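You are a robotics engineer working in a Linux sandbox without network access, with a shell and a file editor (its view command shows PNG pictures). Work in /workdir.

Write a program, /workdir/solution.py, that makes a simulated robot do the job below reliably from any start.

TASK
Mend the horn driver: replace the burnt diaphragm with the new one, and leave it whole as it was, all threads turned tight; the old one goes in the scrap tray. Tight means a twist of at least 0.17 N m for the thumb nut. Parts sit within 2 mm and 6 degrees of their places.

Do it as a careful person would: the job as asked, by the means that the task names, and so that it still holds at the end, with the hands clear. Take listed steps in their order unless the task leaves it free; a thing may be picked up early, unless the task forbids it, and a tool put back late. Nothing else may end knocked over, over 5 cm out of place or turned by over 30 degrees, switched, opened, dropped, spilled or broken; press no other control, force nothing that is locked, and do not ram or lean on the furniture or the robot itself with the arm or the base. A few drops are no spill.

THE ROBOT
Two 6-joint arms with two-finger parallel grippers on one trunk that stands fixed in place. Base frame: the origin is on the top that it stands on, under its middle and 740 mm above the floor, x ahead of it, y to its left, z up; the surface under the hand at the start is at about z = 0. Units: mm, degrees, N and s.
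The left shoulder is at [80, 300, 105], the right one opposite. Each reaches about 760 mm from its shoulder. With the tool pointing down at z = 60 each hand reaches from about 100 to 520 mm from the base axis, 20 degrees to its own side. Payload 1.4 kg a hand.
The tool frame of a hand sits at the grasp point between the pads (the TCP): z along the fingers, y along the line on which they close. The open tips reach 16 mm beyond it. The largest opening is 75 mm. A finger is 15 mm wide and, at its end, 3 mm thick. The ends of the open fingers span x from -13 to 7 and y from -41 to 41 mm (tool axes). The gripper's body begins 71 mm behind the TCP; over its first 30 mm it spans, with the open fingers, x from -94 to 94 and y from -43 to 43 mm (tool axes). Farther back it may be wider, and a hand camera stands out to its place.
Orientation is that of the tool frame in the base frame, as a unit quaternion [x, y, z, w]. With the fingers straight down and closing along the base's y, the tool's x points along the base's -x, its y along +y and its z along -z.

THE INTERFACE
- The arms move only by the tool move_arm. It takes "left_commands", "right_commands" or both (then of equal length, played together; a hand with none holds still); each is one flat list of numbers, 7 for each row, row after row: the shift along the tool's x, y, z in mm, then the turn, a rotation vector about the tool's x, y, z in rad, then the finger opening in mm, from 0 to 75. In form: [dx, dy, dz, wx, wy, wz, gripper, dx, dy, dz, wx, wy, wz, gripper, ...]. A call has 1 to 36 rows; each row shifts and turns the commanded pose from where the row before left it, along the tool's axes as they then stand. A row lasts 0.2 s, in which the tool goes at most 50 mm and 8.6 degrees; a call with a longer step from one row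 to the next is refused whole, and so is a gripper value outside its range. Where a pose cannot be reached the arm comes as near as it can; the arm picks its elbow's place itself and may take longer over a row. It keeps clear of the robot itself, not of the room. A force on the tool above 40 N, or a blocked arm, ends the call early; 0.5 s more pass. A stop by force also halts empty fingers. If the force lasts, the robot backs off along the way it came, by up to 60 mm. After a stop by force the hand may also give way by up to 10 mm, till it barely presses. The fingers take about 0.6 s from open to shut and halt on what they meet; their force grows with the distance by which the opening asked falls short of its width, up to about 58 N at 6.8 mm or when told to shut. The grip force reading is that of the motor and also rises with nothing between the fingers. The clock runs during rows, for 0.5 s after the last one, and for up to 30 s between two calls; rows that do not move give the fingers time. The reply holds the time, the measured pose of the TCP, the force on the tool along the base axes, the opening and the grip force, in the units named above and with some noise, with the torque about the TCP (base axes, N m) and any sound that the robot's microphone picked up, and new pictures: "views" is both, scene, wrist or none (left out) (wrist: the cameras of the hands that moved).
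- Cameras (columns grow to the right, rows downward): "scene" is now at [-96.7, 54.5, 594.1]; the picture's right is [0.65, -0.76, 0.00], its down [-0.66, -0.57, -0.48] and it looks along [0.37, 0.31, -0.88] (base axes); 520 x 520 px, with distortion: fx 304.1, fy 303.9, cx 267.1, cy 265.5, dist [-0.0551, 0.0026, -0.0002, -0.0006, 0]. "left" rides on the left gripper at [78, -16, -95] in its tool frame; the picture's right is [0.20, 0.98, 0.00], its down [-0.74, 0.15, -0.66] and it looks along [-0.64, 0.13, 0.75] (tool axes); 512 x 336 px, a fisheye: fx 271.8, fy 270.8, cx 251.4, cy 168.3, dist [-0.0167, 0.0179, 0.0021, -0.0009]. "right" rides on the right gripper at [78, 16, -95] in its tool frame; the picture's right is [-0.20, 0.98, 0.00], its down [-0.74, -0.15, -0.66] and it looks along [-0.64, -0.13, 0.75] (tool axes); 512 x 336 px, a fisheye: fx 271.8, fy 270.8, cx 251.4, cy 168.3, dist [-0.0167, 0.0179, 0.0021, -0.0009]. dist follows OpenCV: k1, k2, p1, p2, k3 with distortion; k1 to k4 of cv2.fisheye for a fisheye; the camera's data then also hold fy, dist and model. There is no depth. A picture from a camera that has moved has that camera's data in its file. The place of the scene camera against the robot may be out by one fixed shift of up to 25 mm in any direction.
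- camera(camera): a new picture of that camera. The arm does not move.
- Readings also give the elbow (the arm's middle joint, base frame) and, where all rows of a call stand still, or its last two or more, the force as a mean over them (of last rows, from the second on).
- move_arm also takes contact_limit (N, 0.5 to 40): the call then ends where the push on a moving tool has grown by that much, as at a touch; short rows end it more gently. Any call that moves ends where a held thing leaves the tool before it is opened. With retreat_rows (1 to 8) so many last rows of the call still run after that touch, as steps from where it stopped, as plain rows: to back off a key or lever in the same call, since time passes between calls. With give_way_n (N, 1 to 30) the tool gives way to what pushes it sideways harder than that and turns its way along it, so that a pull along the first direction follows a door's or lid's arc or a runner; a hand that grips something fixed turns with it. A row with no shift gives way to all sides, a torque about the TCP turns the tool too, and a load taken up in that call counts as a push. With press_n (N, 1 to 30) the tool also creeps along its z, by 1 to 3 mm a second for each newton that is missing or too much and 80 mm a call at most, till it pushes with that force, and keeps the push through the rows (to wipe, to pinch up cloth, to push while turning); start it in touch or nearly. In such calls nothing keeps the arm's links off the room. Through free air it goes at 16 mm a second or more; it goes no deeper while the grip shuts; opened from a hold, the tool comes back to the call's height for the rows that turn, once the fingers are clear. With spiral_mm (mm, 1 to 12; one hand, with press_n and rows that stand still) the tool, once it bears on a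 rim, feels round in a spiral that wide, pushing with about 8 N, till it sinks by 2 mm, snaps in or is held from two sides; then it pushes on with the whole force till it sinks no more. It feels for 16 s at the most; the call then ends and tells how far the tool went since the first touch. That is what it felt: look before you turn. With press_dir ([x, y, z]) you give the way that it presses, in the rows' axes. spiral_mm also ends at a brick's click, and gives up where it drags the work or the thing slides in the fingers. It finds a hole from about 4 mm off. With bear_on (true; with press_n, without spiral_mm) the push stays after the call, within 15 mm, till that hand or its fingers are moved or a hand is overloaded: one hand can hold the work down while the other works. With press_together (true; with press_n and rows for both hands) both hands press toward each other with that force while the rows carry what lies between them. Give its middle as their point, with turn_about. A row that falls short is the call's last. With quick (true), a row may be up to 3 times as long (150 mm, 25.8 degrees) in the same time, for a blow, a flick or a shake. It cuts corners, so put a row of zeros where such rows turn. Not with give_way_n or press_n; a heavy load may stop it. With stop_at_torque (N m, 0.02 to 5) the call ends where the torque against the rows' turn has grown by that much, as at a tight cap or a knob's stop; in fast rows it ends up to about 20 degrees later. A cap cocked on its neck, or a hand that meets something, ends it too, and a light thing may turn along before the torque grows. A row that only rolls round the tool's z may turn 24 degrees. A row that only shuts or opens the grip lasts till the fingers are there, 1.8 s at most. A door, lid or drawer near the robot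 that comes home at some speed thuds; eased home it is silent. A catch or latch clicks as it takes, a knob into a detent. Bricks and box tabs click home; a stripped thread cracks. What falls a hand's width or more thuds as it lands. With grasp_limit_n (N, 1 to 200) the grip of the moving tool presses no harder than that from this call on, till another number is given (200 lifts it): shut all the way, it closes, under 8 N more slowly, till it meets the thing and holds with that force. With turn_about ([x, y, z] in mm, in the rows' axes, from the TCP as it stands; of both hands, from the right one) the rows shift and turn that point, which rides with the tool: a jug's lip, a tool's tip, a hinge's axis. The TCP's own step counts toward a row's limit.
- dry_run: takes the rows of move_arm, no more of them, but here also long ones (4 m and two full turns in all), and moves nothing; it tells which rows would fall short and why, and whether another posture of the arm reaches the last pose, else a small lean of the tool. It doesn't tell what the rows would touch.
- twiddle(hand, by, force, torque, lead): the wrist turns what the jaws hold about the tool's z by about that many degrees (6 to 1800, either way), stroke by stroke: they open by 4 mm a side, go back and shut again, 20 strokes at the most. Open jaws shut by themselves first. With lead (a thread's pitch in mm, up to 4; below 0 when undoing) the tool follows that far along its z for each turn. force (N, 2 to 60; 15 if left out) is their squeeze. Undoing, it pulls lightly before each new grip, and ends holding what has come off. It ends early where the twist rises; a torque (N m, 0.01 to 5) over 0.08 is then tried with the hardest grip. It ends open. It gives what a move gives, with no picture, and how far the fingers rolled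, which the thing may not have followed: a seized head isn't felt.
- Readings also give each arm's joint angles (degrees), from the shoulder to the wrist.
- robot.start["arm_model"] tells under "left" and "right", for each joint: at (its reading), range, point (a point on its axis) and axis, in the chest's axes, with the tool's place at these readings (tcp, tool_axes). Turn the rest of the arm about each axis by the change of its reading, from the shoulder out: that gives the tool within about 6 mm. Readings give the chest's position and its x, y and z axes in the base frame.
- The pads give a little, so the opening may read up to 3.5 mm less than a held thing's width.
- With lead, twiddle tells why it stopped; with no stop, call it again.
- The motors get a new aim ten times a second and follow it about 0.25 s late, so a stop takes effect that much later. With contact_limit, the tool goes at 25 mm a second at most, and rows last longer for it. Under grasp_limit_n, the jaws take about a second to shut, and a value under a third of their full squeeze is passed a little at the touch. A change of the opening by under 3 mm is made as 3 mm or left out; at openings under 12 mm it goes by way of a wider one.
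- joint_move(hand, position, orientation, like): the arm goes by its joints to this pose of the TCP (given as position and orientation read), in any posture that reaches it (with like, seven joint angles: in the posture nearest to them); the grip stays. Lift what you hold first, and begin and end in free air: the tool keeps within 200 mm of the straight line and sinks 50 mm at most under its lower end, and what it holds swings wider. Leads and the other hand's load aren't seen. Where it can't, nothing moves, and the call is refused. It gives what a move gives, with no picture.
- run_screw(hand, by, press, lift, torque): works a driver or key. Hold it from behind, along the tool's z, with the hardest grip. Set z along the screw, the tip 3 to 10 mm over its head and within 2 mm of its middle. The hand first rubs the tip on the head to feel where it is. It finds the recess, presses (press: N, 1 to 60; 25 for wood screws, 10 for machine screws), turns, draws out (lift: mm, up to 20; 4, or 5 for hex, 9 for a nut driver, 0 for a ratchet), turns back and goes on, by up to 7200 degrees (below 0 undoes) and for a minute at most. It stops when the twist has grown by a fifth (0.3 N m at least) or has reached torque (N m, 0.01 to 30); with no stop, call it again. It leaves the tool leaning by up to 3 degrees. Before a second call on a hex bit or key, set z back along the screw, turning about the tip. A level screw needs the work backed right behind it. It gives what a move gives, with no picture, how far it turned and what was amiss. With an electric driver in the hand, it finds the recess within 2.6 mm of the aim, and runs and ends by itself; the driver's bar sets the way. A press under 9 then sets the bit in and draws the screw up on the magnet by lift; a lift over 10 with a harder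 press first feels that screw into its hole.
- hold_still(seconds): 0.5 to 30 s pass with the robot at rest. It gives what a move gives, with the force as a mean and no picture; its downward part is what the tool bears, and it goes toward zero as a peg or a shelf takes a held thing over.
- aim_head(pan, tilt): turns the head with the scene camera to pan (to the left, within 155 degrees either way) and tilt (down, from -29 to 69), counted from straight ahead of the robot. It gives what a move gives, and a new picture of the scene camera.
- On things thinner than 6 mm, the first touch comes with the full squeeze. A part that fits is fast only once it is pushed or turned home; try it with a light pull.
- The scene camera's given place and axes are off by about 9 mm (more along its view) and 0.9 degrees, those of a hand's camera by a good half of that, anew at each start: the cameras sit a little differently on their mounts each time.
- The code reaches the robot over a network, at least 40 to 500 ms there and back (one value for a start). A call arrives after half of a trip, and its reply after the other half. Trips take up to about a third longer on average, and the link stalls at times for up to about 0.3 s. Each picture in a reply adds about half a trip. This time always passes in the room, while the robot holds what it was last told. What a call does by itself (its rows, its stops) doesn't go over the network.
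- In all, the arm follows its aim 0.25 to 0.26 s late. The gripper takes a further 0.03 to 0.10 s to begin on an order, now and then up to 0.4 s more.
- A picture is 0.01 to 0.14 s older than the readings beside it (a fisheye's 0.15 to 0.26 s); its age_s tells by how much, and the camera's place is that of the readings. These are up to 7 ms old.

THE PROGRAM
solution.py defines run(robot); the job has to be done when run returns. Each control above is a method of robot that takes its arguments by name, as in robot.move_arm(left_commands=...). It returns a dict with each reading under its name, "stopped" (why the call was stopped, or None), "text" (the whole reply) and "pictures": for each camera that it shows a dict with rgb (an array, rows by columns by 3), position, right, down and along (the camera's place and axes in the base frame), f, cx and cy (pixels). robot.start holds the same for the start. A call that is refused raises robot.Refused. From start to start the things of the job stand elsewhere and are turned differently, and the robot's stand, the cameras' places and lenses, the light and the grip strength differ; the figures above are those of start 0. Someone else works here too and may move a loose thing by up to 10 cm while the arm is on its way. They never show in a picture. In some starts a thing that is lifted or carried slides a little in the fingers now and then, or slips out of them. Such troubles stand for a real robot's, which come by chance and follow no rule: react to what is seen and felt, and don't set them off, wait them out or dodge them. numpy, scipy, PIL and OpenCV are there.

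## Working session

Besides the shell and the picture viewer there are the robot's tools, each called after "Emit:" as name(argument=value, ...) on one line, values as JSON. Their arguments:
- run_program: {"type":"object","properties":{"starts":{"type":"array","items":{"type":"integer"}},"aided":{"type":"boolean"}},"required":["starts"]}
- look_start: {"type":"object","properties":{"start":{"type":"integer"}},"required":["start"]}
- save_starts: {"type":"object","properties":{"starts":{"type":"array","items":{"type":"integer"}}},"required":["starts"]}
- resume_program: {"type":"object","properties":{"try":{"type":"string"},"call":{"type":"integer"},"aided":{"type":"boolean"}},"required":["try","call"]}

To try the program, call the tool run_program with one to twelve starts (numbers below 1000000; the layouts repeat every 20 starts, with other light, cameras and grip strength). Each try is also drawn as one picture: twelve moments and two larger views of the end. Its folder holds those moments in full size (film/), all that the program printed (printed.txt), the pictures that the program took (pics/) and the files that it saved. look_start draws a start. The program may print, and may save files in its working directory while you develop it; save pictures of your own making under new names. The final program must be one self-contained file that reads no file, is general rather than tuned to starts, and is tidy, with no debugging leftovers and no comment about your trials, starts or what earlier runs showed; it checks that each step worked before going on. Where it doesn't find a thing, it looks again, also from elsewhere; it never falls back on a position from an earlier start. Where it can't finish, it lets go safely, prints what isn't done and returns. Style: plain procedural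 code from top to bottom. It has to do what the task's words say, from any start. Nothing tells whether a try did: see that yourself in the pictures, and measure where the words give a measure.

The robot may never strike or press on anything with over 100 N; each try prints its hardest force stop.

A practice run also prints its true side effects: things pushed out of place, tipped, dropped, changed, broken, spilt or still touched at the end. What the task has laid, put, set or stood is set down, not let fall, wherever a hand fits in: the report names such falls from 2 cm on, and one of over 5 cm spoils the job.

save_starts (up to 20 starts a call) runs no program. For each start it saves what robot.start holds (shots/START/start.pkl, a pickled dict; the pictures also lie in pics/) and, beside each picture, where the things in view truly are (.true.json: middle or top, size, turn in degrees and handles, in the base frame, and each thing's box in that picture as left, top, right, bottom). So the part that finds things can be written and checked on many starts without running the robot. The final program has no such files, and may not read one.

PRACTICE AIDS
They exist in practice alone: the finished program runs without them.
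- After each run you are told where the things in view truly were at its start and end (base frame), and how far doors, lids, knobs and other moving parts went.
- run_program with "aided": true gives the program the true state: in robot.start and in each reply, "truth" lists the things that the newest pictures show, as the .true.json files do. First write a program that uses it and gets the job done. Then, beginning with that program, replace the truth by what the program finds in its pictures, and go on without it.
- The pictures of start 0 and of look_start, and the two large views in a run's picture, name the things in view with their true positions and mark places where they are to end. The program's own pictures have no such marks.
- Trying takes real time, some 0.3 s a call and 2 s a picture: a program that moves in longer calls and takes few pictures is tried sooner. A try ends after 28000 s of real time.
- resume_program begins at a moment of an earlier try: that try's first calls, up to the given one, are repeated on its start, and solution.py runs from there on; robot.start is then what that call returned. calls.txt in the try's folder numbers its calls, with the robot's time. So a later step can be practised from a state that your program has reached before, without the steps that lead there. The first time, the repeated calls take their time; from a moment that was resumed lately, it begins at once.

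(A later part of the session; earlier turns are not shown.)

```bash
cd /workdir; cat src/g_nuts.py src/z_main.py
```

```text
# ---------------------------------------------------------------- the thumb nuts
# The wrist turns them stroke by stroke, at a height where the finger tips clear the cap's hub.

TURN_Z = 105.5
SWING = 105.0


def arc(job, nut, start, end):
    """Poses of the tool round a nut, from one twist of the wrist to another."""
    place = [*(job['driver'] @ nut['seat'])[:2, 3], TURN_Z]
    twists = np.linspace(start, end, math.ceil(abs(end - start) / 23.5) + 1)
    return [upright(place, heading(job['arm'], place) + angle) for angle in twists]


def reach_round(job, nut, wrist):
    """Bring the open fingers down round a nut that is on its stud."""
    arm = job['arm']
    goal = arc(job, nut, wrist, wrist)[0]
    arm['grip'] = 38
    go_over(job, arm, goal[:3, 3], yaw_of(goal))
    see_driver(job)
    move(arm, raised(goal, 20), 2)
    measure_height(job, nut)
    move(arm, goal, 2, contact_limit=TOUCH)


def measure_height(job, nut):
    nut['seat'][2, 3] += see_seated(job, nut, [0.5, 0.5, 3, 0.5, 0.5, 0.1])[2, 3]
    nut['seat'][2, 3] = np.clip(nut['seat'][2, 3], HOME_Z, FREE_Z)


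def swing_to(job, nut, wrist):
    """Open the fingers and turn them round the nut, without it."""
    arm = job['arm']
    arm['grip'] = 38
    for _ in range(3):
        poses = arc(job, nut, twist(arm, tool(arm)), wrist)
        if abs(twist(arm, tool(arm)) - wrist) < 8:
            move(arm, poses[-1], 2, 3)
            return
        rows = rows_along(arm, poses[1:], 50, 25, arm['meant'])
        if play(arm, still(1) + rows, quick=True, stop_at_torque=0.3):
            see_driver(job)
            move(arm, arc(job, nut, twist(arm, tool(arm)), wrist)[0], 2, 3)
    raise Mishap('the fingers catch on something round the nut')


def stroke(job, nut, way, opening, limit):
    """Grip the nut and turn it, up (way 1) or down (-1). Tells whether the twist rose to the limit."""
    arm = job['arm']
    poses = arc(job, nut, -way * SWING, way * SWING)
    arm['grip'] = opening
    stopped = play(arm, still(1) + rows_along(arm, poses[1:], 50, 25), quick=True, stop_at_torque=limit)
    if reading(arm, 'finger_force') < 5 or reading(arm, 'width') < 20.5:
        raise Mishap('the fingers missed the nut')
    arm['meant'] = None if stopped else poses[-1]
    nut['seat'][2, 3] += (twist(arm, tool(arm)) + way * SWING) / THREAD * (FREE_Z - HOME_Z)
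    return stopped


def comes_off(arm):
    """Pull lightly on the gripped nut; where it holds, ease off again."""
    before = tool(arm)[2, 3]
    for pull in (15, 5, 5, 5, 5):
        play(arm, [[0, 0, -pull / 2, 0, 0, 0]] * 2)
        if reading(arm, 'wrist_force')[2] < -6.5:
            break
        if tool(arm)[2, 3] - before > 6:
            return True
    play(arm, [[0, 0, 0.6 * abs(reading(arm, 'wrist_force')[2]), 0, 0, 0]] * 2)
    return False


def unscrew(job, nut):
    arm = job['arm']
    reach_round(job, nut, -SWING)
    for count in range(24):
        swing_to(job, nut, -SWING)
        if count in (0, 2, 7) or count > 12:
            measure_height(job, nut)
            swing_to(job, nut, -SWING)
        near_home = nut['seat'][2, 3] < HOME_Z + 0.5
        last = nut['seat'][2, 3] > FREE_Z - 0.55
        stroke(job, nut, 1, 0 if near_home else 19 if last else 21, 0.7)
        if last:
            hold = inv(tool(arm)) @ job['driver'] @ frame([*nut['seat'][:2, 3], FREE_Z])
            hold[1, 3] = 0
            if comes_off(arm):
                arm.update(held=nut, hold=hold)
                nut.update(fitted=False, pose=tool(arm) @ hold)
                nut['seat'][2, 3] = FREE_Z
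                see_held(arm, picture(arm))
                rise(arm)
                return
    raise Mishap('a thumb nut does not come off')


def start_thread(job, nut):
    """Set the nut on its stud and turn it until a light pull shows that it has caught."""
    arm = job['arm']
    pick_up(job, nut)
    nut['seat'][2, 3] = FREE_Z
    for _ in range(3):
        bring_to_seat(job, nut, SWING)
        axis = frame((tool(arm) @ arm['hold'])[:3, 3])
        poses = [axis @ about_z(-angle) @ inv(axis) @ tool(arm) for angle in np.linspace(0, 2 * SWING, 16)[1:]]
        play(arm, rows_along(arm, poses, 50, 25), quick=True, stop_at_torque=0.25)
        if not comes_off(arm):
            arm['held'], nut['fitted'] = None, True
            nut['seat'][2, 3] -= 0.5
            set_grip(arm, 38)
            return
    set_aside(job, arm)
    raise Mishap('a thumb nut does not catch its thread')


def twist_felt(arm, count, idle=0.0):
    """Turn on in small steps until the twist is well over what counts as tight; gives the twists."""
    twists = []
    while len(twists) < count and (len(twists) < 2 or np.mean(twists[-2:]) < TIGHT + 0.1):
        play(arm, [[0, 0, 0, 0, 0, math.radians(4)]])
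        twists.append(reading(arm, 'wrist_torque')[2] - idle)
    return twists


def run_down(job, nut):
    """Turn a nut, with the fingers round it, down to its seat."""
    for count in range(20):
        swing_to(job, nut, SWING)
        if count in (0, 5):
            measure_height(job, nut)
            swing_to(job, nut, SWING)
        if stroke(job, nut, -1, 20, 0.14) or nut['seat'][2, 3] < HOME_Z - 0.6:
            swing_to(job, nut, 50)
            measure_height(job, nut)
            if nut['seat'][2, 3] < HOME_Z + 1.3:
                return
    raise Mishap('a thumb nut does not go down its stud')


def screw_on(job, nut, wrist=SWING):
    if nut['fitted']:
        reach_round(job, nut, wrist)
    else:
        start_thread(job, nut)
    if nut['seat'][2, 3] > HOME_Z + 1.3:
        run_down(job, nut)


def tighten(job, nut):
    """Turn on until the nut bears the twist, over and above the wrist's own friction."""
    arm = job['arm']
    screw_on(job, nut, 50)
    for _ in range(3):
        idle = np.mean(twist_felt(arm, 4)[1:])
        set_grip(arm, 0)
        twists = twist_felt(arm, 14, idle)
        set_grip(arm, 38)
        if np.mean(twists[-2:] if len(twists) < 14 else twists[-6:]) > TIGHT + 0.04:
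            return
        run_down(job, nut)
    raise Mishap('a thumb nut does not get tight')


# ---------------------------------------------------------------- the job

def lay_out(job, part):
    """Have the new diaphragm within reach, and keep a place on the board for the cap."""
    within_reach(job, part)
    cap = job['cap']
    for spot in free_spots(job, cap, job['driver'][:3, 3], [job['arm']])[:1]:
        cap['spot'] = spot


def take_off(job, part):
    if part['fitted'] and is_nut(part):
        unscrew(job, part)
    else:
        pick_up(job, part)
    set_aside(job, job['arm'])


def scrap(job, part):
    if not part['fitted'] and job['arm']['held'] is not part:
        arm = locate(job, part)
        place = middle_of(part, part['pose'])
        tray = tray_in(picture(arm), camera(arm), place, 120)
        if tray is not None and np.abs(apply(inv(tray), place)[:2]).max() < 32 and place[2] < TRAY['rim'] - 4:
            return
    if job['tray'] is None:
        find_tray(job)
    pick_up(job, part)
    lay_in_tray(job)


def back_off(job):
    for arm in job['arms']:
        try:
            if not arm['held'] and arm['grip'] < 30:
                set_grip(arm, min(75, max(reading(arm, 'width') + 14, 38)))
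            rise(arm)
            if arm['held'] and arm is not job['arm']:
                set_aside(job, arm, job['arms'])
        except Mishap:
            continue


def attempt(job, step, part):
    """Do a step; after a mishap back off, look again and go on from there."""
    for _ in range(10):
        try:
            if not job['driver seen']:
                find_driver(job)
            step(job, part)
            return True
        except (Mishap, job['robot'].Refused) as mishap:
            print('Trying again:', mishap)
            back_off(job)
    return False


def finish(job):
    """Stand down whatever is still held and take the hands away."""
    for arm in job['arms']:
        try:
            if arm['held']:
                set_aside(job, arm)
            rise(arm)
            go_home(arm)
        except (Mishap, job['robot'].Refused) as mishap:
            print('The %s hand is not clear: %s' % (arm['name'], mishap))


def run(robot):
    job = new_job(robot)
    nuts = list(enumerate(job['nuts'], 1))
    steps = ([('find the driver and the new diaphragm', lay_out, job['new'])]
             + [('take off thumb nut %d' % number, take_off, nut) for number, nut in nuts]
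             + [('take off the back cap', take_off, job['cap']),
                ('lay the burnt diaphragm in the scrap tray', scrap, job['burnt']),
                ('fit the new diaphragm', fit_part, job['new']),
                ('fit the back cap', fit_part, job['cap'])]
             + [('screw on thumb nut %d' % number, screw_on, nut) for number, nut in nuts[::-1]]
             + [('tighten thumb nut %d' % number, tighten, nut) for number, nut in nuts])
    while steps and attempt(job, *steps[0][1:]):
        steps.pop(0)
    finish(job)
    print('Not done: ' + '; '.join(name for name, _, _ in steps) if steps else 'The horn driver is mended.')
```

```bash
cd /workdir; cat src/b_fit.py src/c_find.py
```

```text
# ---------------------------------------------------------------- fitting outlines to pictures

RIM = 32


def moved(shape, x, y, z):
    return [(a + x, b + y, r, low + z, high + z, edges) for a, b, r, low, high, edges in shape]


def outline(shape, eye, gap=1.5):
    """Points and tangents of a shape's rims and sides, seen from eye."""
    points, tangents = [], []
    for x, y, r, low, high, edges in shape:
        a = np.linspace(0, 2 * np.pi, int(2 * np.pi * r / min(gap, r / 8)), endpoint=False)
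        for z in [low] * ('b' in edges) + [high] * ('t' in edges):
            points.append(np.stack([x + r * np.cos(a), y + r * np.sin(a), z + 0 * a], 1))
            tangents.append(np.stack([-np.sin(a), np.cos(a), 0 * a], 1))
        away = math.hypot(eye[0] - x, eye[1] - y)
        if 's' in edges and away > 1.5 * r:
            z = np.arange(low + 1, high - 0.5, gap)
            for side in (1, -1):
                b = math.atan2(eye[1] - y, eye[0] - x) + side * math.acos(r / away)
                points.append(np.stack([x + r * math.cos(b) + 0 * z, y + r * math.sin(b) + 0 * z, z], 1))
                tangents.append(np.tile([0.0, 0.0, 1.0], (len(z), 1)))
    return np.vstack(points), np.vstack(tangents)


def behind_drums(points, eye, shape, grow):
    way = eye - points
    a = np.maximum(way[:, 0] ** 2 + way[:, 1] ** 2, 1e-9)
    rise = np.where(np.abs(way[:, 2]) < 1e-6, 1e-6, way[:, 2])
    hidden = np.zeros(len(points), bool)
    for x, y, r, low, high, _ in shape:
        u, v = points[:, 0] - x, points[:, 1] - y
        b = u * way[:, 0] + v * way[:, 1]
        root = np.sqrt(np.maximum(b * b - a * (u * u + v * v - (r + grow) ** 2), 0))
        t0, t1 = (low - points[:, 2]) / rise, (high + grow - points[:, 2]) / rise
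        enter = np.maximum(np.maximum((-b - root) / a, np.minimum(t0, t1)), 0)
        hidden |= np.minimum(np.minimum((root - b) / a, np.maximum(t0, t1)), 1) > enter
    return hidden


def behind_fingers(points, eye, width):
    """Which points (tool frame) the fingers or the gripper's body hide from the hand's camera."""
    sides = [(1, 0, 0, 9.5), (0, -1, 0, 1.0), (-1, 0, 0.73, 15.5)]
    pieces = (sides + [(0, 0, 1, 15), (0, 1, 0.18, 6.3)], sides + [(0, 0, 1, -12), (0, 1, 0.43, 3.5)])
    hidden = (eye[0] - points[:, 0]) > 2.6 * (points[:, 2] - eye[2])
    for side in (1, -1):
        start, end = (p * [1, side, 1] - [0, width / 2, 0] for p in (points, eye))
        for piece in np.array(pieces):
            room = piece[:, 3] - start @ piece[:, :3].T
            speed = (end - start) @ piece[:, :3].T
            t = room / np.where(np.abs(speed) < 1e-9, 1e-9, speed)
            enter = np.where(speed < 0, t, 0).max(1)
            hidden |= np.where(speed >= 0, t, 1).min(1) > np.maximum(enter, 0)
    return hidden


def in_sight(pic, points):
    """Which points (camera frame) lie in the picture and are not hidden by the hand."""
    pixels = project(pic, points)
    rows, columns = pic['rgb'].shape[:2]
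    seen = (pixels > 3).all(-1) & (pixels < [columns - 4, rows - 4]).all(-1)
    if 'mount' in pic:
        seen &= ~behind_fingers(apply(pic['mount'], points), pic['mount'][:3, 3], pic['width'])
    return seen


def visible_outline(pic, shape, pose, covers=()):
    """The visible part of the outline of a shape at pose (camera frame); covers stand before it."""
    eye = inv(pose)[:3, 3]
    points, tangents = outline(shape, eye)
    seen = in_sight(pic, apply(pose, points)) & ~behind_drums(points, eye, shape, -0.3)
    for cover, where in covers:
        seen &= ~behind_drums(apply(inv(where) @ pose, points), inv(where)[:3, 3], cover, 1.5)
    return points[seen], tangents[seen]


def pixels_and_normals(pic, pose, points, tangents):
    pixels = project(pic, apply(pose, points))
    along = project(pic, apply(pose, points + 0.1 * tangents)) - pixels
    along /= np.maximum(np.linalg.norm(along, axis=1, keepdims=True), 1e-9)
    return pixels, along[:, ::-1] * [1, -1]


def nearest_edges(pic, pixels, normals, reach, brighter=False):
    """Offset along each normal to the best edge within reach, and that edge's strength."""
    steps = np.arange(-reach - 1, reach + 1.01, 0.5)
    line = pixels[:, None] + steps[:, None] * normals[:, None]
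    along = normals[:, None, ::-1] * [1, -1]
    profile = sum(sample(tone(pic), line + k * along) for k in (-1, 0, 1)) / 3
    change = profile[:, 2:] - profile[:, :-2]
    slope = np.maximum(change.mean(2), 0) if brighter else np.linalg.norm(change, axis=2)
    steps, middle = steps[2:-2], slope[:, 1:-1]
    peak = (middle >= slope[:, 2:]) & (middle > slope[:, :-2])
    merit = peak * (middle if brighter else np.sqrt(middle)) * np.exp(-0.5 * (steps / (0.8 * reach)) ** 2)
    best, each = merit.argmax(1), np.arange(len(pixels))
    a, b, c = (slope[each, best + k] for k in range(3))
    offset = steps[best] + 0.25 * np.clip((a - c) / np.minimum(a - 2 * b + c, -1e-6), -2, 2)
    return offset, np.where(merit.max(1) > 0, b, 0)


def nudged(pose, step, pivot):
    """Pose shifted by step[:3] and turned by step[3:] about pivot, in its own axes."""
    axes = turn(step[3:])
    return pose @ frame(pivot + step[:3] - axes @ pivot, axes)


def align(sights, guess, slack, pivot, reaches, start=None, brighter=False):
    """Fit a pose to edges. sights(pose) lists (picture, points, tangents); slack is how far, in mm
    and degrees, the pose is expected to be from guess. Gives the pose and the share of points on edges."""
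    pose, pivot, share = guess if start is None else start, np.asarray(pivot, float), 0.0
    stiffness = 1 / np.asarray(slack, float) ** 2
    for reach in reaches:
        found = []
        for pic, points, tangents in sights(pose):
            if len(points) >= 8:
                pixels, normals = pixels_and_normals(pic, pose, points, tangents)
                offset, strength = nearest_edges(pic, pixels, normals, reach, brighter)
                found.append((pic, points, pixels + offset[:, None] * normals, normals, strength))
        if not found:
            return pose, 0.0
        strength = np.concatenate([item[4] for item in found])

        def misses(trial):
            return np.concatenate([((project(pic, apply(trial, points)) - goal) * normals).sum(1)
                                   for pic, points, goal, normals, _ in found])

        slopes = np.stack([(misses(nudged(pose, 0.01 * e, pivot)) - misses(pose)) / 0.01 for e in np.eye(6)], 1)
        relative = inv(guess) @ pose
        drift = np.r_[apply(relative, pivot) - pivot, turn_of(relative[:3, :3])]
        miss, step = misses(pose), np.zeros(6)
        for scale in reach * np.array([1, 0.5, 0.3, 0.25, 0.25]):
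            weight = 0.3 * np.clip(strength / 12, 0, 1) ** 2 / (1 + ((miss + slopes @ step) / scale) ** 2)
            step = -np.linalg.solve(slopes.T @ (weight[:, None] * slopes) + np.diag(stiffness),
                                    slopes.T @ (weight * miss) + stiffness * drift)
        pose = nudged(pose, step, pivot)
        share = float(np.mean((np.abs(miss + slopes @ step) < 0.9) & (strength > 5)))
    return pose, share


def edge_maps(pic):
    """How clear an edge is at each pixel, for twelve directions, with a blank rim all round."""
    if 'edges' not in pic:
        gx, gy = cv2.Sobel(tone(pic), -1, 1, 0) / 8, cv2.Sobel(tone(pic), -1, 0, 1) / 8
        slopes = [np.linalg.norm(gx * math.cos(a) + gy * math.sin(a), axis=2) for a in np.arange(12) * np.pi / 12]
        pic['edges'] = np.array([np.pad(cv2.GaussianBlur(np.clip(slopes[k] - slopes[k - 6], 0, 8), (0, 0), 1.3), RIM)
                                 for k in range(12)])
    return pic['edges']


def on_edges(pic, shape, pose, covers, reach=0):
    """How well a shape's outline lies on the picture's edges, for each shift within reach pixels."""
    pixels, normals = pixels_and_normals(pic, pose, *visible_outline(pic, shape, pose, covers))
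    kinds = np.round(np.arctan2(normals[:, 1], normals[:, 0]) * 12 / np.pi).astype(int) % 12
    corners, size = np.round(pixels).astype(int) + RIM - reach, 2 * reach + 1
    windows = (edge_maps(pic)[k, v:v + size, u:u + size] for (u, v), k in zip(corners, kinds))
    return sum(windows, np.zeros((size, size))) / (len(kinds) + 20)


def peaks(merit, apart, count):
    merit, found = merit.copy(), []
    for _ in range(count):
        v, u = np.unravel_index(merit.argmax(), merit.shape)
        found.append(((v, u), float(merit[v, u])))
        cv2.circle(merit, (int(u), int(v)), int(apart), -1e9, -1)
    return found


def fit(pic, shape, guess, slack, search=0, covers=(), pivot=(0, 0, 0), spin=0):
    """Pose (camera frame) of a shape near guess and how well it fits, 0 to 1. It is sought within
    search pixels, and within spin degrees about its own axis."""
    def sights(pose):
        return [(pic, *visible_outline(pic, shape, pose, covers))]

    _, points, _ = sights(guess)[0]
    if len(points) < 20:
        return guess, 0.0
    starts, reaches = [guess], (7, 5, 4, 3, 3, 2, 2, 2)
    if search:
        middle = apply(guess, points).mean(0)
        for (v, u), _ in peaks(on_edges(pic, shape, guess, covers, search), 6, 3):
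            way = rays(pic, project(pic, middle) + [u - search, v - search])
            starts.append(frame(way * norm(middle) - middle) @ guess)
    fits = [align(sights, guess, slack, pivot, reaches, start) for start in starts]
    pose, share = max(fits, key=lambda result: result[1])
    if spin:
        turns = [about_z(angle) for angle in np.arange(-spin, spin + 1, 2.0)]
        best = max(turns, key=lambda by: on_edges(pic, shape, pose @ by, covers).max())
        turned = align(sights, guess @ best, slack, pivot, reaches, pose @ best)
        if turned[1] > share + 0.04:
            return turned
    return pose, share


def finger_outline(width):
    points, tangents = [], []
    for side in (1, -1):
        corners = FINGER * [1, side, 1] + [0, side * width / 2, 0]
        for a, b, count in zip(corners, corners[1:], (14, 14, 2, 6, 24)):
            points.append(a + (np.arange(count)[:, None] + 0.5) / count * (b - a))
            tangents.append(np.tile(side * (a - b) / norm(b - a), (count, 1)))
    return np.vstack(points), np.vstack(tangents)


def fit_mount(pics, nominal):
    """The camera's true pose on its hand, from the dark fingers in its pictures."""
    def sights(_):
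        return [(pic, *finger_outline(pic['width'])) for pic in pics]

    fits = [align(sights, inv(nominal), [4, 4, 4, 0.3, 0.3, 0.3], nominal[:3, 3], (16, 12, 8, 5, 3, 2, 2),
                  inv(nominal) @ frame(shift), True) for shift in ([0, 0, 0], [5, 0, 4], [-5, 0, -4])]
    pose, share = max(fits, key=lambda result: result[1])
    return inv(pose), share




# ---------------------------------------------------------------- finding things in a picture

def plan_view(pic, camera, middle, span, z, step):
    """The picture laid flat on the level z: its grid of places, their tones and which are in sight."""
    ticks = np.arange(-span, span + 0.1, step)
    grid = np.stack(np.broadcast_arrays(middle[0] + ticks, middle[1] + ticks[:, None], z), -1)
    points = apply(inv(camera), grid)
    seen = in_sight(pic, points.reshape(-1, 3)).reshape(grid.shape[:2])
    return grid, sample(tone(pic), project(pic, points)), seen


def tint(pic, tones, colour):
    """How much these tones of the picture have the named colour, 0 to 1."""
    red, green, blue = np.moveaxis(np.log(tones), -1, 0)
    usual = math.log(np.median(tone(pic)[::4, ::4, 1]))
    amount = {'blue': np.minimum(blue - red - 0.3, 3 * (green - red)),
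              'red': np.minimum(red - green - 0.25, red - blue - 0.02),
              'brass': np.minimum(2 * red - green - blue - 0.12, 0.65 - red + green),
              'bright': red - usual - 0.05,
              'dark': np.minimum(usual - green - 0.1, 0.65 - red + green)}[colour]
    return np.clip(amount / 0.2, 0, 1)


def cell_offsets(reach):
    ticks = np.arange(-math.ceil(reach), math.ceil(reach) + 1)
    return ticks + 1j * ticks[:, None]


def blend(values, weights):
    return cv2.filter2D(values.astype(float), -1, weights.astype(float), borderType=cv2.BORDER_CONSTANT)


def likely_places(pic, camera, part, foot, middle, span):
    """Where a part may be on the level foot, within span of middle: circles, then patches of its colour."""
    step = min(part['radius'] / 10, 3.0)
    grid, tones, seen = plan_view(pic, camera, middle, span + part['radius'], foot + part['top'], step)
    offsets = cell_offsets(15 * max(part['radius'] / step / 10, 1))
    away = np.abs(offsets) * step / part['radius']
    slope = cv2.Sobel(tones, -1, 1, 0) / 8 + 1j * cv2.Sobel(tones, -1, 0, 1) / 8
    field = (slope ** 2).sum(2) / ((np.abs(slope) ** 2).sum(2) + 25) * seen
    ring = np.exp(-0.5 * ((away - 1) * part['radius'] / (0.6 * step + 0.02 * part['radius'])) ** 2)
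    ring = ring / ring.sum() * np.exp(2j * np.angle(offsets))
    inside, outside = away < 0.95, (away > 1.2) & (away < 1.5)
    roundness = np.maximum(blend(field.real, ring.real) + blend(field.imag, ring.imag), 0)
    contrast = blend(tint(pic, tones, part['colour']) * seen, inside / inside.sum() - outside / outside.sum())
    return [[np.r_[grid[cell][:2], foot] for cell, value in peaks(merit, part['radius'] / step, count) if value > 0.08]
            for merit, count in ((roundness ** 2 * (0.3 + contrast), 3), (0.3 * contrast, 5 + 5 * (step < 2)))]


def coloured(pic, part, pose, covers):
    """How much of a part at pose (camera frame) is in sight and has that part's colour."""
    spots = cell_offsets(6).ravel() * part['radius'] / 6
    spots = spots[np.abs(spots) < 0.92 * part['radius']]
    points = apply(pose, np.c_[spots.real, spots.imag, np.full(len(spots), (part['top'] + part['middle']) / 2)])
    seen = in_sight(pic, points)
    for cover, where in covers:
        seen &= ~behind_drums(apply(inv(where), points), inv(where)[:3, 3], cover, 1.5)
    return float((tint(pic, sample(tone(pic), project(pic, points)), part['colour']) * seen).mean())


def silhouettes(pic, poses, covers, reach):
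    """Match a nut's silhouette to the brass in the picture, for poses (camera frame) that are all at one
    place. Gives how well each matches, 0 to 1, and that pose, shifted by up to reach mm."""
    middle = np.mean([apply(pose, [0, 0, 14]) for pose in poses], 0)
    across = np.cross([0, 1, 0], middle) / norm(np.cross([0, 1, 0], middle))
    cells, rim = cell_offsets(36 + reach / 0.6)[..., None] * 0.6, math.ceil(reach / 0.6)
    points = middle + cells.real * across + cells.imag * np.cross(middle / norm(middle), across)
    flat = points.reshape(-1, 3)
    seen = in_sight(pic, flat)
    brass = tint(pic, sample(tone(pic), project(pic, points)), 'brass')
    brass = np.maximum(brass, binary_fill_holes(brass > 0.6)).ravel() * seen
    for cover, where in covers:
        another = cover == NUT['shape']
        clear = ~behind_drums(apply(inv(where), flat * (1.3 if another else 0.97)), inv(where)[:3, 3], cover, 1.5)
        seen, brass = seen & clear, brass * clear if another else brass
    seen, brass = (image.reshape(points.shape[:2]).astype(np.float32) for image in (seen, brass))
    beyond, matches = 1.5 * points[rim:-rim, rim:-rim].reshape(-1, 3), []
    for pose in poses:
        inside = behind_drums(apply(inv(pose), beyond), inv(pose)[:3, 3], NUT['shape'][1:], 0)
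        inside = inside.reshape(73, 73).astype(np.float32)
        border = cv2.dilate(inside, cv2.getStructuringElement(cv2.MORPH_ELLIPSE, (17, 17))) - inside
        both, shown, spilt = (cv2.matchTemplate(image, mask, cv2.TM_CCORR)
                              for image, mask in ((brass * seen, inside), (seen, inside), (brass, border)))
        ((v, u), merit), = peaks(2 * both / (0.7 * shown + 0.3 * inside.sum() + both + spilt), 1, 1)
        matches.append((merit, frame(points[v + 36, u + 36] - middle) @ pose))
    return matches


def roughness(pic, pose):
    """How far the top of a nut at pose (camera frame) is from looking plain, 0 to 1."""
    spots = cell_offsets(7).ravel()
    spots = spots[np.abs(spots) < 7.5]
    points = apply(pose, np.c_[spots.real, spots.imag, np.full(len(spots), 26.2)])
    seen = in_sight(pic, points)
    if pose[:3, 2] @ points[0] > -0.5 * norm(points[0]) or seen.mean() < 0.6:
        return 0.3
    logs = np.log(sample(tone(pic), project(pic, points[seen])))
    ramp = np.c_[np.ones(len(spots)), spots.real, spots.imag][seen]
    return float(np.clip(np.std(logs - ramp @ np.linalg.lstsq(ramp, logs, rcond=None)[0]) / 0.05 - 1, 0, 1))


def nuts_among(pic, groups, covers, reach):
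    """The poses (camera frame) in which a nut is seen, the best first. Each group lists, for one place,
    the kinds of posture as (how unlikely it is, its poses)."""
    def sights(pose):
        return [(pic, *visible_outline(pic, NUT['shape'], pose, covers))]

    options, found = [], []
    for kinds in groups:
        matches = iter(silhouettes(pic, [pose for _, poses in kinds for pose in poses], covers, reach))
        options += [(*max(itertools.islice(matches, len(poses)), key=first), doubt) for doubt, poses in kinds]
    for match, guess, doubt in sorted(options, key=lambda option: option[2] - option[0])[:16]:
        if match > 0.75:
            pose, share = align(sights, guess, [2, 2, 3, 3, 3, 3], (0, 0, 14), (3, 2, 2))
            found.append((match + 0.15 * share - 0.1 * roughness(pic, pose) - doubt, pose))
    return [pose for merit, pose in sorted(found, key=first, reverse=True) if merit > 0.91]


def in_view(pic, shape, pose, covers):
    """The share of a shape's outline that nothing hides."""
    eye = inv(pose)[:3, 3]
    facing = ~behind_drums(outline(shape, eye)[0], eye, shape, -0.3)
    return len(visible_outline(pic, shape, pose, covers)[0]) / facing.sum()


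def tray_in(pic, camera, middle, span):
    """The pose of the red scrap tray, or None."""
    grid, tones, seen = plan_view(pic, camera, middle, span, TRAY['rim'] - 6, 3.0)
    red = tint(pic, tones, 'red')
    offsets, best = cell_offsets(TRAY['side'] / 3) * 3, (0.25, None)
    for angle in np.radians(np.arange(0, 90, 7.5)):
        turned = offsets * np.exp(1j * angle)
        square = np.maximum(np.abs(turned.real), np.abs(turned.imag)) < TRAY['side'] / 2 + 2
        (cell, value), = peaks(blend((1.5 * red - 0.5) * seen, square / square.sum()), 1, 1)
        if value > best[0]:
            best = value, frame([*grid[cell][:2], 0]) @ about_z(-math.degrees(angle))
    return best[1]


def bare_board(pic, camera, driver, shape):
    """A grid of places round the driver, and which of them are bare board."""
    grid, tones, seen = plan_view(pic, camera, driver[:3, 3], 300, BOARD_Z, 3.0)
    logs = np.log(tones)
    edges = np.sqrt((cv2.Sobel(logs, -1, 1, 0) ** 2 + cv2.Sobel(logs, -1, 0, 1) ** 2).sum(2)) / 8
    hues = cv2.blur(logs - logs.mean(2, keepdims=True), (3, 3))
    places = apply(inv(driver), grid)
    hidden = behind_drums(places.reshape(-1, 3), (inv(driver) @ camera)[:3, 3], shape, 10).reshape(seen.shape)
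    smooth = seen & (edges < 0.05) & ~hidden
    usual = np.median(hues[smooth & (np.linalg.norm(places[..., :2], axis=2) < 150)], 0)
    bare = (hidden | smooth & (np.linalg.norm(hues - usual, axis=2) < 0.045)).astype(np.uint8)
    reached = hidden.astype(np.uint8)
    for _ in range(70):
        reached = cv2.dilate(reached, cv2.getStructuringElement(cv2.MORPH_CROSS, (3, 3))) * bare
    return grid[..., :2], cv2.morphologyEx(reached, cv2.MORPH_CLOSE, np.ones((3, 3)))
```

```bash
cd /workdir; cat dev/dbg.py; cat dev/build.sh dev/sum.sh dev/rec.py dev/log.sh; ls runs | tail -40
```

```text
# ======== DEBUG APPENDIX ========
import os as _os, pickle as _pickle, time as _time, traceback as _tb, copy as _copy, zlib as _zlib
_LOG=open('log.txt','w'); _N=[0]; _PICS={}; _SEEN=set(); _T0=_time.time(); _JOB=[None]; _STATES={}; _TRUE={}
def say(*a):
    _LOG.write('[%d] '%_N[0]+' '.join(str(np.round(x,2).tolist()) if isinstance(x,(np.ndarray,float,np.floating)) else str(x) for x in a)+'\n'); _LOG.flush()
_START=int((_os.getcwd().split('start')+['0'])[1] or 0) if 'start' in _os.getcwd() else 0
_RNG=np.random.default_rng(_START);_DROP={'armed':0,'left':0,'fresh':True};_LOOKS={}
def _blob(job):
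    r=job['robot'];job['robot']=None
    for arm in job['arms']: arm['robot']=None;arm['reply']={k:v for k,v in arm['reply'].items() if k!='pictures'}
    b=_pickle.dumps(job);job['robot']=r
    for arm in job['arms']: arm['robot']=r
    return b
_travel=travel
def travel(arm,*a):
    if arm['held'] and _DROP['fresh'] and _START>=1000:
        _DROP['fresh']=False
        if _RNG.random()<DROPS.get(arm['held']['name'][:3],0): rise(arm);_DROP['armed']=float(reading(arm,'width'))
    try: _travel(arm,*a)
    finally: _DROP['armed']=0
_part_in=part_in
def part_in(job,arm,part,middle,span):
    t=_time.process_time();r=_part_in(job,arm,part,middle,span)
    _LOOKS[_N[0]]=(_blob(job),arm['name'],[p is part for p in job['parts']].index(True),middle,span,job['robot'].truth,r,_time.process_time()-t)
    return r
_PARTS={};_see_part=see_part
def see_part(job,arm,part):
    b=_blob(job)
    try: _see_part(job,arm,part)
    finally: _PARTS[_N[0]]=(b,arm['name'],[p is part for p in job['parts']].index(True),job['robot'].truth)
class _Rob:
    def __init__(s,r): s._r=r; s.start=r.start; s.Refused=r.Refused; s.truth={}
    def __getattr__(s,n):
        if n.startswith('__'): raise AttributeError(n)
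        f=getattr(s._r,n)
        def g(*a,**k):
            cut=False
            if n=='move_arm' and _DROP['armed']:
                key=[q for q in k if 'commands' in q][0];c=np.array(k[key]).reshape(-1,7)
                if len(c)>=4:
                    at=int(_RNG.integers(0,len(c)-1));c=np.vstack([c,c[-1:]*[0,0,0,0,0,0,1],c[-1:]*[0,0,0,0,0,0,1]])[:at+4];c[at:,6]=min(75,_DROP['armed']+7)
                    k=dict(k);k[key]=c[:36].ravel().tolist();cut=True;_DROP['armed']=0;_DROP['left']-=1
            r=f(*a,**k)
            if cut: r=dict(r,stopped='FORCED: the held thing left the tool')
            if n=='dry_run': return r
            _N[0]+=1
            h='right' if 'right_commands' in k or k.get('hand')=='right' else 'left'
            o={a:b for a,b in k.items() if 'commands' not in a}
            extra=[l for l in r['text'].split('\n') if l and not l.startswith(('left_','right_','chest','head','time_s','left joints','right joints'))]
            c=np.array(k.get(h+'_commands',[0]*7)).reshape(-1,7)
            say('  .',n[:4],h[0],len(c),np.round(c[:,:3].sum(0),1),int(np.degrees(c[:,5].sum())),'g%d'%c[-1,6],' '.join('%s=%s'%(a[:5],b) for a,b in o.items()),'t',r.get('time_s'),r.get(h+'_position'),'F',r.get(h+'_wrist_force'),'M',r.get(h+'_wrist_torque'),'w',r.get(h+'_width'),r.get(h+'_finger_force'),'j',(r.get(h+'_joint angles') or [0]*7)[4::2],r['stopped'] or '',' | '.join(extra)[:400])
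            if any(w in ' '.join(extra).lower() for w in ('sound','thud','crack','heard')) or (r['stopped'] and 'torque' not in r['stopped']): say('!!',r['stopped'],' | '.join(extra)[:300])
            if c[-1,6]==0 and n=='move_arm' and r[h+'_finger_force']<3 and r[h+'_width']>15: say('!! DIP',r[h+'_width'],r[h+'_finger_force'],'t',r['time_s'])
            for p in r.get('pictures',{}).values():
                p['call']=_N[0];_PICS.setdefault(_N[0],[p,[]])
            if r.get('truth'):
                s.truth=r['truth']
                now={'%s %d,%d,%d t%s y%d'%(t['name'][:8],*t['centre'],t.get('tilt'),t.get('yaw')) for t in r['truth'] if any(w in t['name'] for w in ('nut','cap','diaph','magnet')) or t['name']=='scrap tray'}
                if now-_SEEN: say('  truth',sorted(now-_SEEN))
                _SEEN.clear(); _SEEN.update(now)
            return r
        return g
_fit=fit
def fit(pic,shape,guess,slack,search=0,covers=(),pivot=(0,0,0),spin=0):
    pose,q=_fit(pic,shape,guess,slack,search,covers,pivot,spin)
    e=_PICS.setdefault(pic.get('call',0),[None,[]]);e[0]={k:v for k,v in pic.items() if k not in('tone','edges')};e[1].append((shape,guess,pose,q,list(covers),slack,search,pivot,spin))
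    d=inv(guess)@pose
    say('  fit n=%d'%len(shape),'q',q,'d',np.round(apply(d,pivot)-pivot,1),np.round(turn_of(d[:3,:3]),1))
    return pose,q
def _brief(x):
    if isinstance(x,dict): return x.get('name','') if 'name' in x else ''
    if isinstance(x,np.ndarray) and x.shape==(4,4): return '%s/%s'%(np.round(x[:3,3],1).tolist(),int(lean(x)))
    if isinstance(x,(np.ndarray,float,np.floating)): return np.round(x,2).tolist()
    if isinstance(x,(list,tuple)): return [_brief(v) for v in x][:16]
    return getattr(x,'__name__',x)
def _trace(name,after=None):
    f=globals().get(name)
    if not f: return
    def g(*a,**k):
        if name=='attempt':
            _STATES[_N[0]]=(_blob(a[0]),len(_STATES)+_SKIP[1]);_DROP['fresh']=True
            say('==== STEP',a[1].__name__,a[2]['name'])
        try: r=f(*a,**k)
        except Mishap as m: say('<'+name,'MISHAP',m); raise
        say('<'+name,*[b for b in map(_brief,a[1:3]) if b not in('',)],'->',_brief(r),*(after(*a) if after else []))
        return r
    globals()[name]=g
_SKIP=[0,0]
for _n in ('attempt','find_driver','locate','part_in','free_spot','put_down','bring_to_seat','tighten','twist_felt','comes_off','tray_in','see_seated','lower','best_release','slide_in'): _trace(_n)
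_trace('calibrate',lambda arm:[arm['name'],arm['calibrated'],arm['mount'][:3,3]])
_trace('measure_height',lambda job,nut:[nut['seat'][2,3]])
_trace('take_hold',lambda arm,*a:[arm['hold'][:3,3],'pitch',pitch(arm['hold']),'tcp',tool(arm)[:3,3]])
_trace('let_go',lambda arm:[arm['hold'][:3,3],'tcp',tool(arm)[:3,3]])
_grasp=grasp
def grasp(job,arm,part):
    if not part['fitted']: say('grasp',arm['name'],part['name'],_brief(part['pose']),'grip',_brief(best_grip(job,arm,part,part['pose'])))
    _grasp(job,arm,part)
_held=see_held
def see_held(arm,pic):
    h=arm['hold'];r=_held(arm,pic)
    if r and (gap(h,arm['hold'])[0]>.6 or gap(h,arm['hold'])[1]>1.5): say('hold',_brief(arm['hold']))
    return r
_sd=see_driver
def see_driver(job,*a,**k):
    r=_sd(job,*a,**k);arm=job['arm']
    if arm['held']:
        rel=inv(job['driver']@arm['held']['seat'])@tool(arm)@arm['hold'];say('  rel',np.round(rel[:3,3],1),'Fz',reading(arm,'wrist_force')[2],'tilt %.1f'%lean(rel),'yaw %.1f'%turn_of(rel[:3,:3])[2])
    return r
_print=print
def print(*a):
    say('PRINT',*a)
    if 'Trying' not in a[0]: _print(' '.join(map(str,a))[:50])
_run=run
def run(robot):
    try:
        rob=_Rob(robot)
        if RESUME:
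            global new_job,attempt
            blob,k=_pickle.load(open('/workdir/runs/%s/states.pkl'%RESUME[0],'rb'))[RESUME[1]];job=_pickle.loads(blob);job['robot']=rob;_N[0]=RESUME[1];_SKIP[:]=k,k
            for arm in job['arms']: arm['robot']=rob
            new_job=lambda r:job;_att=attempt
            def attempt(*a):
                if _SKIP[0]: _SKIP[0]-=1;return True
                return _att(*a)
            if 'experiment' in globals(): return experiment(job)
        _run(rob)
    except Exception: _print(_tb.format_exc()[-900:]); say(_tb.format_exc())
    finally:
        say('real time',_time.time()-_T0);_pickle.dump(_STATES,open('states.pkl','wb'));_pickle.dump(_LOOKS,open('looks.pkl','wb'));_pickle.dump(_PARTS,open('parts.pkl','wb'))
        for e in _PICS.values():
            e[0]={k:v for k,v in e[0].items() if k not in('tone','edges')}
        _pickle.dump(_PICS,open('fits.pkl','wb'))
DROPS={'thu':.4,'bac':.3,'bur':.3,'new':.3}
#!/bin/bash
# usage: build.sh clean | build.sh [RUN CALL [experiment.py]]
cd /workdir
if [ "$1" = clean ]; then cat src/[a-z]_*.py > solution.py
else cat src/[a-z]_*.py $3 dev/dbg.py > solution.py
  if [ -n "$1" ]; then echo "RESUME=('$1',$2)" >> solution.py; else echo "RESUME=None" >> solution.py; fi
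fi
python3 -m py_compile solution.py
#!/bin/bash
# usage: sum.sh RUNNUMBER : one short block per start
for d in /workdir/runs/$1_*; do echo "== $(basename $d) $(tail -1 $d/log.txt | cut -c1-30) slides $(grep -c 'slide_in.*True' $d/log.txt)/$(grep -c 'slide_in' $d/log.txt) twists $(grep 'twist_felt 14' $d/log.txt | sed 's/.*, \(.*\), \(.*\)\]/\1,\2/' | tr '\n' ' ')"
grep -E "PRINT Try|PRINT Not|PRINT The .* hand|!! |Traceback" $d/log.txt | sed 's/PRINT Trying again: //; s/stopped in row [0-9]* (\([lr]\)[a-z]* hand):/\1/; s/; the commanded pose is now the measured one//; s/|.*//' | cut -c1-90 | head -${2:-8}; done
# rec.py RUN [from to]: high-level story of the recoveries
import sys,re
a=sys.argv[1:];lo,hi=(int(a[1]),int(a[2])) if len(a)>1 else (0,1e9)
on=len(a)>1;out=[];last=None;want=False
for l in open(f'/workdir/runs/{a[0]}/log.txt'):
    m=re.match(r'\[(\d+)\] (.*)',l.rstrip())
    if not m: continue
    n,t=int(m[1]),m[2].replace(', ',',').replace('thumb nut','nut').replace('thumb nu','nut').replace(' diaphragm','')
    if t.startswith('==== STEP') and len(a)==1: on=False
    if t.startswith('PRINT Try'): on=True
    if t.startswith('  truth'):
        last=t[8:]
        if want and lo<=n<=hi: out.append('%d T%s'%(n,last));want=False
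        continue
    if 'left the tool' in t and t.startswith('!!'): want=True;continue
    if not on or not lo<=n<=hi or t.startswith('  ') or 'MISHAP' in t or t.startswith(('<locate','<lower','<let_go','<best_release','<comes','<measure','<see_seated','hold','<twist')): continue
    t=re.sub(r'(-?\d+)\.\d+',r'\1',t).replace('PRINT Trying again: ','** ').replace('left ','').replace(' -> ','>')
    t=re.sub(r'<take_hold .*?None (\S+) pitch (\d+).*',r'hold p\2',t);t=re.sub(r'<put_down \S+','put',t).replace('<part_in','in')
    if t.startswith('put'): t+=' T'+last
    out.append('%d %s'%(n,t[:90]))
res=[]
for o in out:
    if res and o.endswith('>None') and o.split(' ',1)[1].startswith('in') and res[-1].rstrip('.').endswith('>None'): res[-1]+='.'
    else: res.append(o)
print(' | '.join(res))
#!/bin/bash
# usage: log.sh RUN [from to]  (high-level lines; with from/to all lines of those calls)
f=/workdir/runs/$1/log.txt
if [ -z "$2" ]; then grep -v "^\[[0-9]*\]   " $f | cut -c1-${W:-170}; else awk -F'[][]' -v a=$2 -v b=$3 '$2>=a && $2<=b' $f | sed 's/, /,/g' | cut -c1-${W:-190}; fi
020_start34
020_start36
020_start37
020_start39
021_start1000
021_start1002
021_start1005
021_start1011
021_start23
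021_start34
022_start40
022_start41
022_start42
022_start43
022_start44
022_start45
022_start46
022_start47
022_start48
022_start49
022_start50
022_start51
023_start1000
023_start1002
023_start1005
023_start1007
023_start1011
023_start48
023_start49
023_start50
024_start1020
024_start1021
024_start1022
024_start1023
024_start1024
024_start1025
024_start1026
024_start1027
024_start1028
024_start1029
```

```bash
cd /workdir; dev/sum.sh 024 14; python3 dev/rec.py 024_start1021 320 350; W=230 dev/log.sh 024_start1021 336 346 | grep -v fit
```

```text
== 024_start1020 [781] real time 1965.11 slides 3/3 twists [743] <twist_felt 14 0.01 -> [0.4, 0.39] 0.3,0.35 0.28,0.32 
[99] !! FORCED: the held thing left the tool 
[99] the thumb nut slipped out of the fingers
[195] !! l the held thing left the tool stopped in row 4 (left hand): the held thing left 
[195] the thumb nut slipped out of the fingers
[337] !! FORCED: the held thing left the tool 
[337] the back cap slipped out of the fingers
[466] the new diaphragm is not where it was
== 024_start1021 [935] real time 2179.46 slides 3/3 twists [891] <twist_felt 14 0.0 -> [0.3, 0.28] 0.21,0.4 0.28,0.36 
[115] !! FORCED: the held thing left the tool 
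[115] the thumb nut slipped out of the fingers
[219] !! FORCED: the held thing left the tool 
[219] the thumb nut slipped out of the fingers
[296] !! FORCED: the held thing left the tool 
[296] the thumb nut slipped out of the fingers
[343] !! l the arm was blocked the left forearm leant on something, up to 16 N 
[343] l the arm was blocked
[370] !! l the arm was blocked left hand out of reach, approached as far as the arm can: r
[370] l the arm was blocked
[664] !! FORCED: the held thing left the tool stops so far: 2
[664] the thumb nut slipped out of the fingers
== 024_start1022 [755] real time 1930.39 slides 4/5 twists 0.28,0.34 0.32,0.32 -0.03,0.02 0.25,0.3 
[32] !! FORCED: the held thing left the tool heard: thud
[32] the new diaphragm slipped out of the fingers
[353] !! FORCED: the held thing left the tool 
[353] the back cap slipped out of the fingers
[486] !! FORCED: the held thing left the tool 
[486] the thumb nut slipped out of the fingers
== 024_start1023 [860] real time 2217.26 slides 3/3 twists 0.29,0.34 0.29,0.3 0.27,0.38 
[259] !! FORCED: the held thing left the tool 
[259] the burnt diaphragm slipped out of the fingers
[321] !! FORCED: the held thing left the tool 
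[321] the new diaphragm slipped out of the fingers
[502] !! FORCED: the held thing left the tool 
[502] the thumb nut slipped out of the fingers
[556] !! l the arm was blocked the left forearm leant on something, up to 22 N 
[556] l the arm was blocked
[570] !! l the arm was blocked (forearm on something outside) the left forearm leant on so
[570] l the arm was blocked (forearm on something outside)
[584] !! l the force on the tool changed by as much as was asked; the commanded pose now l
[584] l the force on the tool changed by as much as was asked; the commanded pose now lies
[721] !! FORCED: the held thing left the tool heard: thud 
[721] the thumb nut slipped out of the fingers
== 024_start1024 [508] real time 1190.41 slides 0/0 twists 
[46] !! FORCED: the held thing left the tool heard: thud
[46] the thumb nut slipped out of the fingers
[111] !! FORCED: the held thing left the tool 
[111] the thumb nut slipped out of the fingers
[163] the fingers missed the thumb nut
[335] !! FORCED: the held thing left the tool 
[335] the burnt diaphragm slipped out of the fingers
[353] the fingers missed the burnt diaphragm
[374] the fingers missed the burnt diaphragm
[394] the fingers missed the burnt diaphragm
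[412] the fingers missed the burnt diaphragm
[431] the fingers missed the burnt diaphragm
[451] the fingers missed the burnt diaphragm
[470] the fingers missed the burnt diaphragm
== 024_start1025 [557] real time 1582.87 slides 0/0 twists 
[162] !! FORCED: the held thing left the tool 
[162] the thumb nut slipped out of the fingers
[211] the thumb nut was not found
[257] the thumb nut was not found
[298] the thumb nut was not found
[342] the thumb nut was not found
[389] the thumb nut was not found
[430] the thumb nut was not found
[470] the thumb nut was not found
[515] the thumb nut was not found
[556] the thumb nut was not found
[557] PRINT Not done: take off thumb nut 3; take off the back cap; lay the burnt diaphragm
== 024_start1026 [524] real time 1385.73 slides 0/0 twists 
[31] !! FORCED: the held thing left the tool heard: thud
[31] the new diaphragm slipped out of the fingers
[133] !! FORCED: the held thing left the tool 
[133] the thumb nut slipped out of the fingers
[240] !! FORCED: the held thing left the tool 
[240] the thumb nut slipped out of the fingers
[371] !! FORCED: the held thing left the tool 
[371] the burnt diaphragm slipped out of the fingers
[383] the burnt diaphragm is not where it was
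[402] the burnt diaphragm is not where it was
[413] the burnt diaphragm is not where it was
[429] the burnt diaphragm is not where it was
[439] the burnt diaphragm is not where it was
[467] the fingers missed the burnt diaphragm
== 024_start1027 [487] real time 1548.98 slides 0/0 twists 
[48] !! FORCED: the held thing left the tool 
[48] the thumb nut slipped out of the fingers
[96] the thumb nut was not found
[145] the thumb nut was not found
[194] the thumb nut was not found
[243] the thumb nut was not found
[291] the thumb nut was not found
[340] the thumb nut was not found
[389] the thumb nut was not found
[437] the thumb nut was not found
[486] the thumb nut was not found
[487] PRINT Not done: take off thumb nut 1; take off thumb nut 2; take off thumb nut 3; ta
== 024_start1028 [833] real time 1918.02 slides 3/3 twists 0.24,0.35 0.24,0.33 0.0,0.03 [830] <twist_felt 14 0.04 -> [0.37, 0.32] 
[83] !! FORCED: the held thing left the tool l the held thing left the tool
[83] the thumb nut slipped out of the fingers
[158] !! FORCED: the held thing left the tool heard: thud
[158] the thumb nut slipped out of the fingers
[404] !! FORCED: the held thing left the tool 
[404] the thumb nut slipped out of the fingers
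[499] !! FORCED: the held thing left the tool 
[499] the thumb nut slipped out of the fingers
[590] !! FORCED: the held thing left the tool 
[590] the thumb nut slipped out of the fingers
== 024_start1029 [612] real time 1810.17 slides 3/3 twists 0.33,0.38 [592] <twist_felt 14 0.01 -> [0.25, 0.32] 0.26,0.34 
[151] !! FORCED: the held thing left the tool heard: thud
[151] the thumb nut slipped out of the fingers
[290] !! FORCED: the held thing left the tool 
[290] the back cap slipped out of the fingers
[412] !! FORCED: the held thing left the tool heard: thud
[412] the thumb nut slipped out of the fingers
320 T['nut 430,167,37 t87 y154'] | 329 put T['nut 428,168,28 t90 y163'] | 335 in nut>[418,158,28]/88 | 335 grasp nut [418,158,28]/88 grip [2,0,42] | 343 !! stopped in row 1 (hand): the arm was blocked; the commanded pose is now the measured on | 343 ** stopped in row 1 (hand): the arm was blocked; the commanded pose is now the measured on | 347 in nut>[420,158,28]/89 | 347 grasp nut [420,158,28]/89 grip [2,180,-42]
[336]   . move l 14 [-13.9,20.6,-4.1] -93 g40  t 512.5 [430.4,174.6,111.7] F [3.2,-0.5,1.9] M [0.04,0.01,-0.04] w 40.0 0.0 j [81.1,82.5]  
[337]   . move l 6 [-10.5,1.7,26.1] 0 g40  t 514.4 [429.7,178.4,89.2] F [-0.8,-0.2,0.9] M [0.07,0.02,0.04] w 40.0 0.1 j [80.0,63.7]  
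[338]   . move l 1 [-3.2,0.3,5.3] 0 g40  t 515.1 [427.2,177.8,81.7] F [-1.2,-0.8,0.6] M [0.04,0.05,0.01] w 40.0 0.1 j [80.7,63.5]  
[339]   . move l 1 [0.0,0.0,0.0] 0 g40 views=wrist t 515.9 [427.2,177.8,81.6] F [-1.7,-0.7,0.0] M [0.01,0.02,-0.01] w 40.0 0.0 j [80.7,63.5]  
[340]   . move l 1 [-13.3,-2.3,15.1] 0 g40  t 517.1 [433.0,178.2,73.8] F [-0.2,-0.3,2.1] M [0.02,0.07,0.01] w 40.0 0.1 j [77.8,63.5]  the left forearm leant on something,up to 10 N
[341]   . move l 1 [-6.3,3.6,10.8] 0 g40  t 517.9 [430.8,176.7,67.5] F [-1.0,-0.1,2.5] M [0.06,0.05,0.03] w 40.0 0.0 j [77.2,62.8]  the left forearm leant on something,up to 10 N
[342]   . move l 1 [-3.8,1.8,4.7] 0 g40  t 518.7 [430.9,177.1,67.1] F [-1.5,-0.4,2.9] M [-0.04,0.02,0.0] w 40.0 0.1 j [77.2,62.9]  the left forearm leant on something,up to 9 N
[343]   . move l 1 [-3.2,1.8,4.7] 0 g40  t 519.8 [424.3,176.8,46.9] F [-1.2,-1.3,0.0] M [0.01,0.0,-0.04] w 40.0 0.0 j [76.9,62.9] stopped in row 1 (left hand): the arm was blocked; the commanded pose is now the measured one the le
[343] !! stopped in row 1 (left hand): the arm was blocked; the commanded pose is now the measured one the left forearm leant on something,up to 16 N | stops so far: 1 | stopped in row 1 (left hand): the arm was blocked; the comma
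[343] PRINT Trying again: stopped in row 1 (left hand): the arm was blocked; the commanded pose is now the measured one
[344]   . move l 8 [21.6,2.3,-73.4] 0 g40  t 522.0 [430.7,192.9,112.0] F [-0.1,0.5,-0.7] M [-0.04,-0.03,-0.04] w 40.0 0.0 j [80.4,80.5]  stops so far: 1
[345]   . move l 14 [23.3,-25.6,-4.8] 93 g40  t 525.4 [419.7,155.3,126.4] F [0.2,-0.1,0.3] M [-0.02,0.02,0.02] w 40.0 0.0 j [86.8,0.7]  stops so far: 1
[346]   . move l 1 [-1.1,0.3,9.8] 0 g40  t 526.2 [421.3,156.7,119.2] F [1.4,-0.4,0.8] M [0.0,0.02,0.05] w 40.0 0.0 j [86.8,-0.5]  stops so far: 1
```

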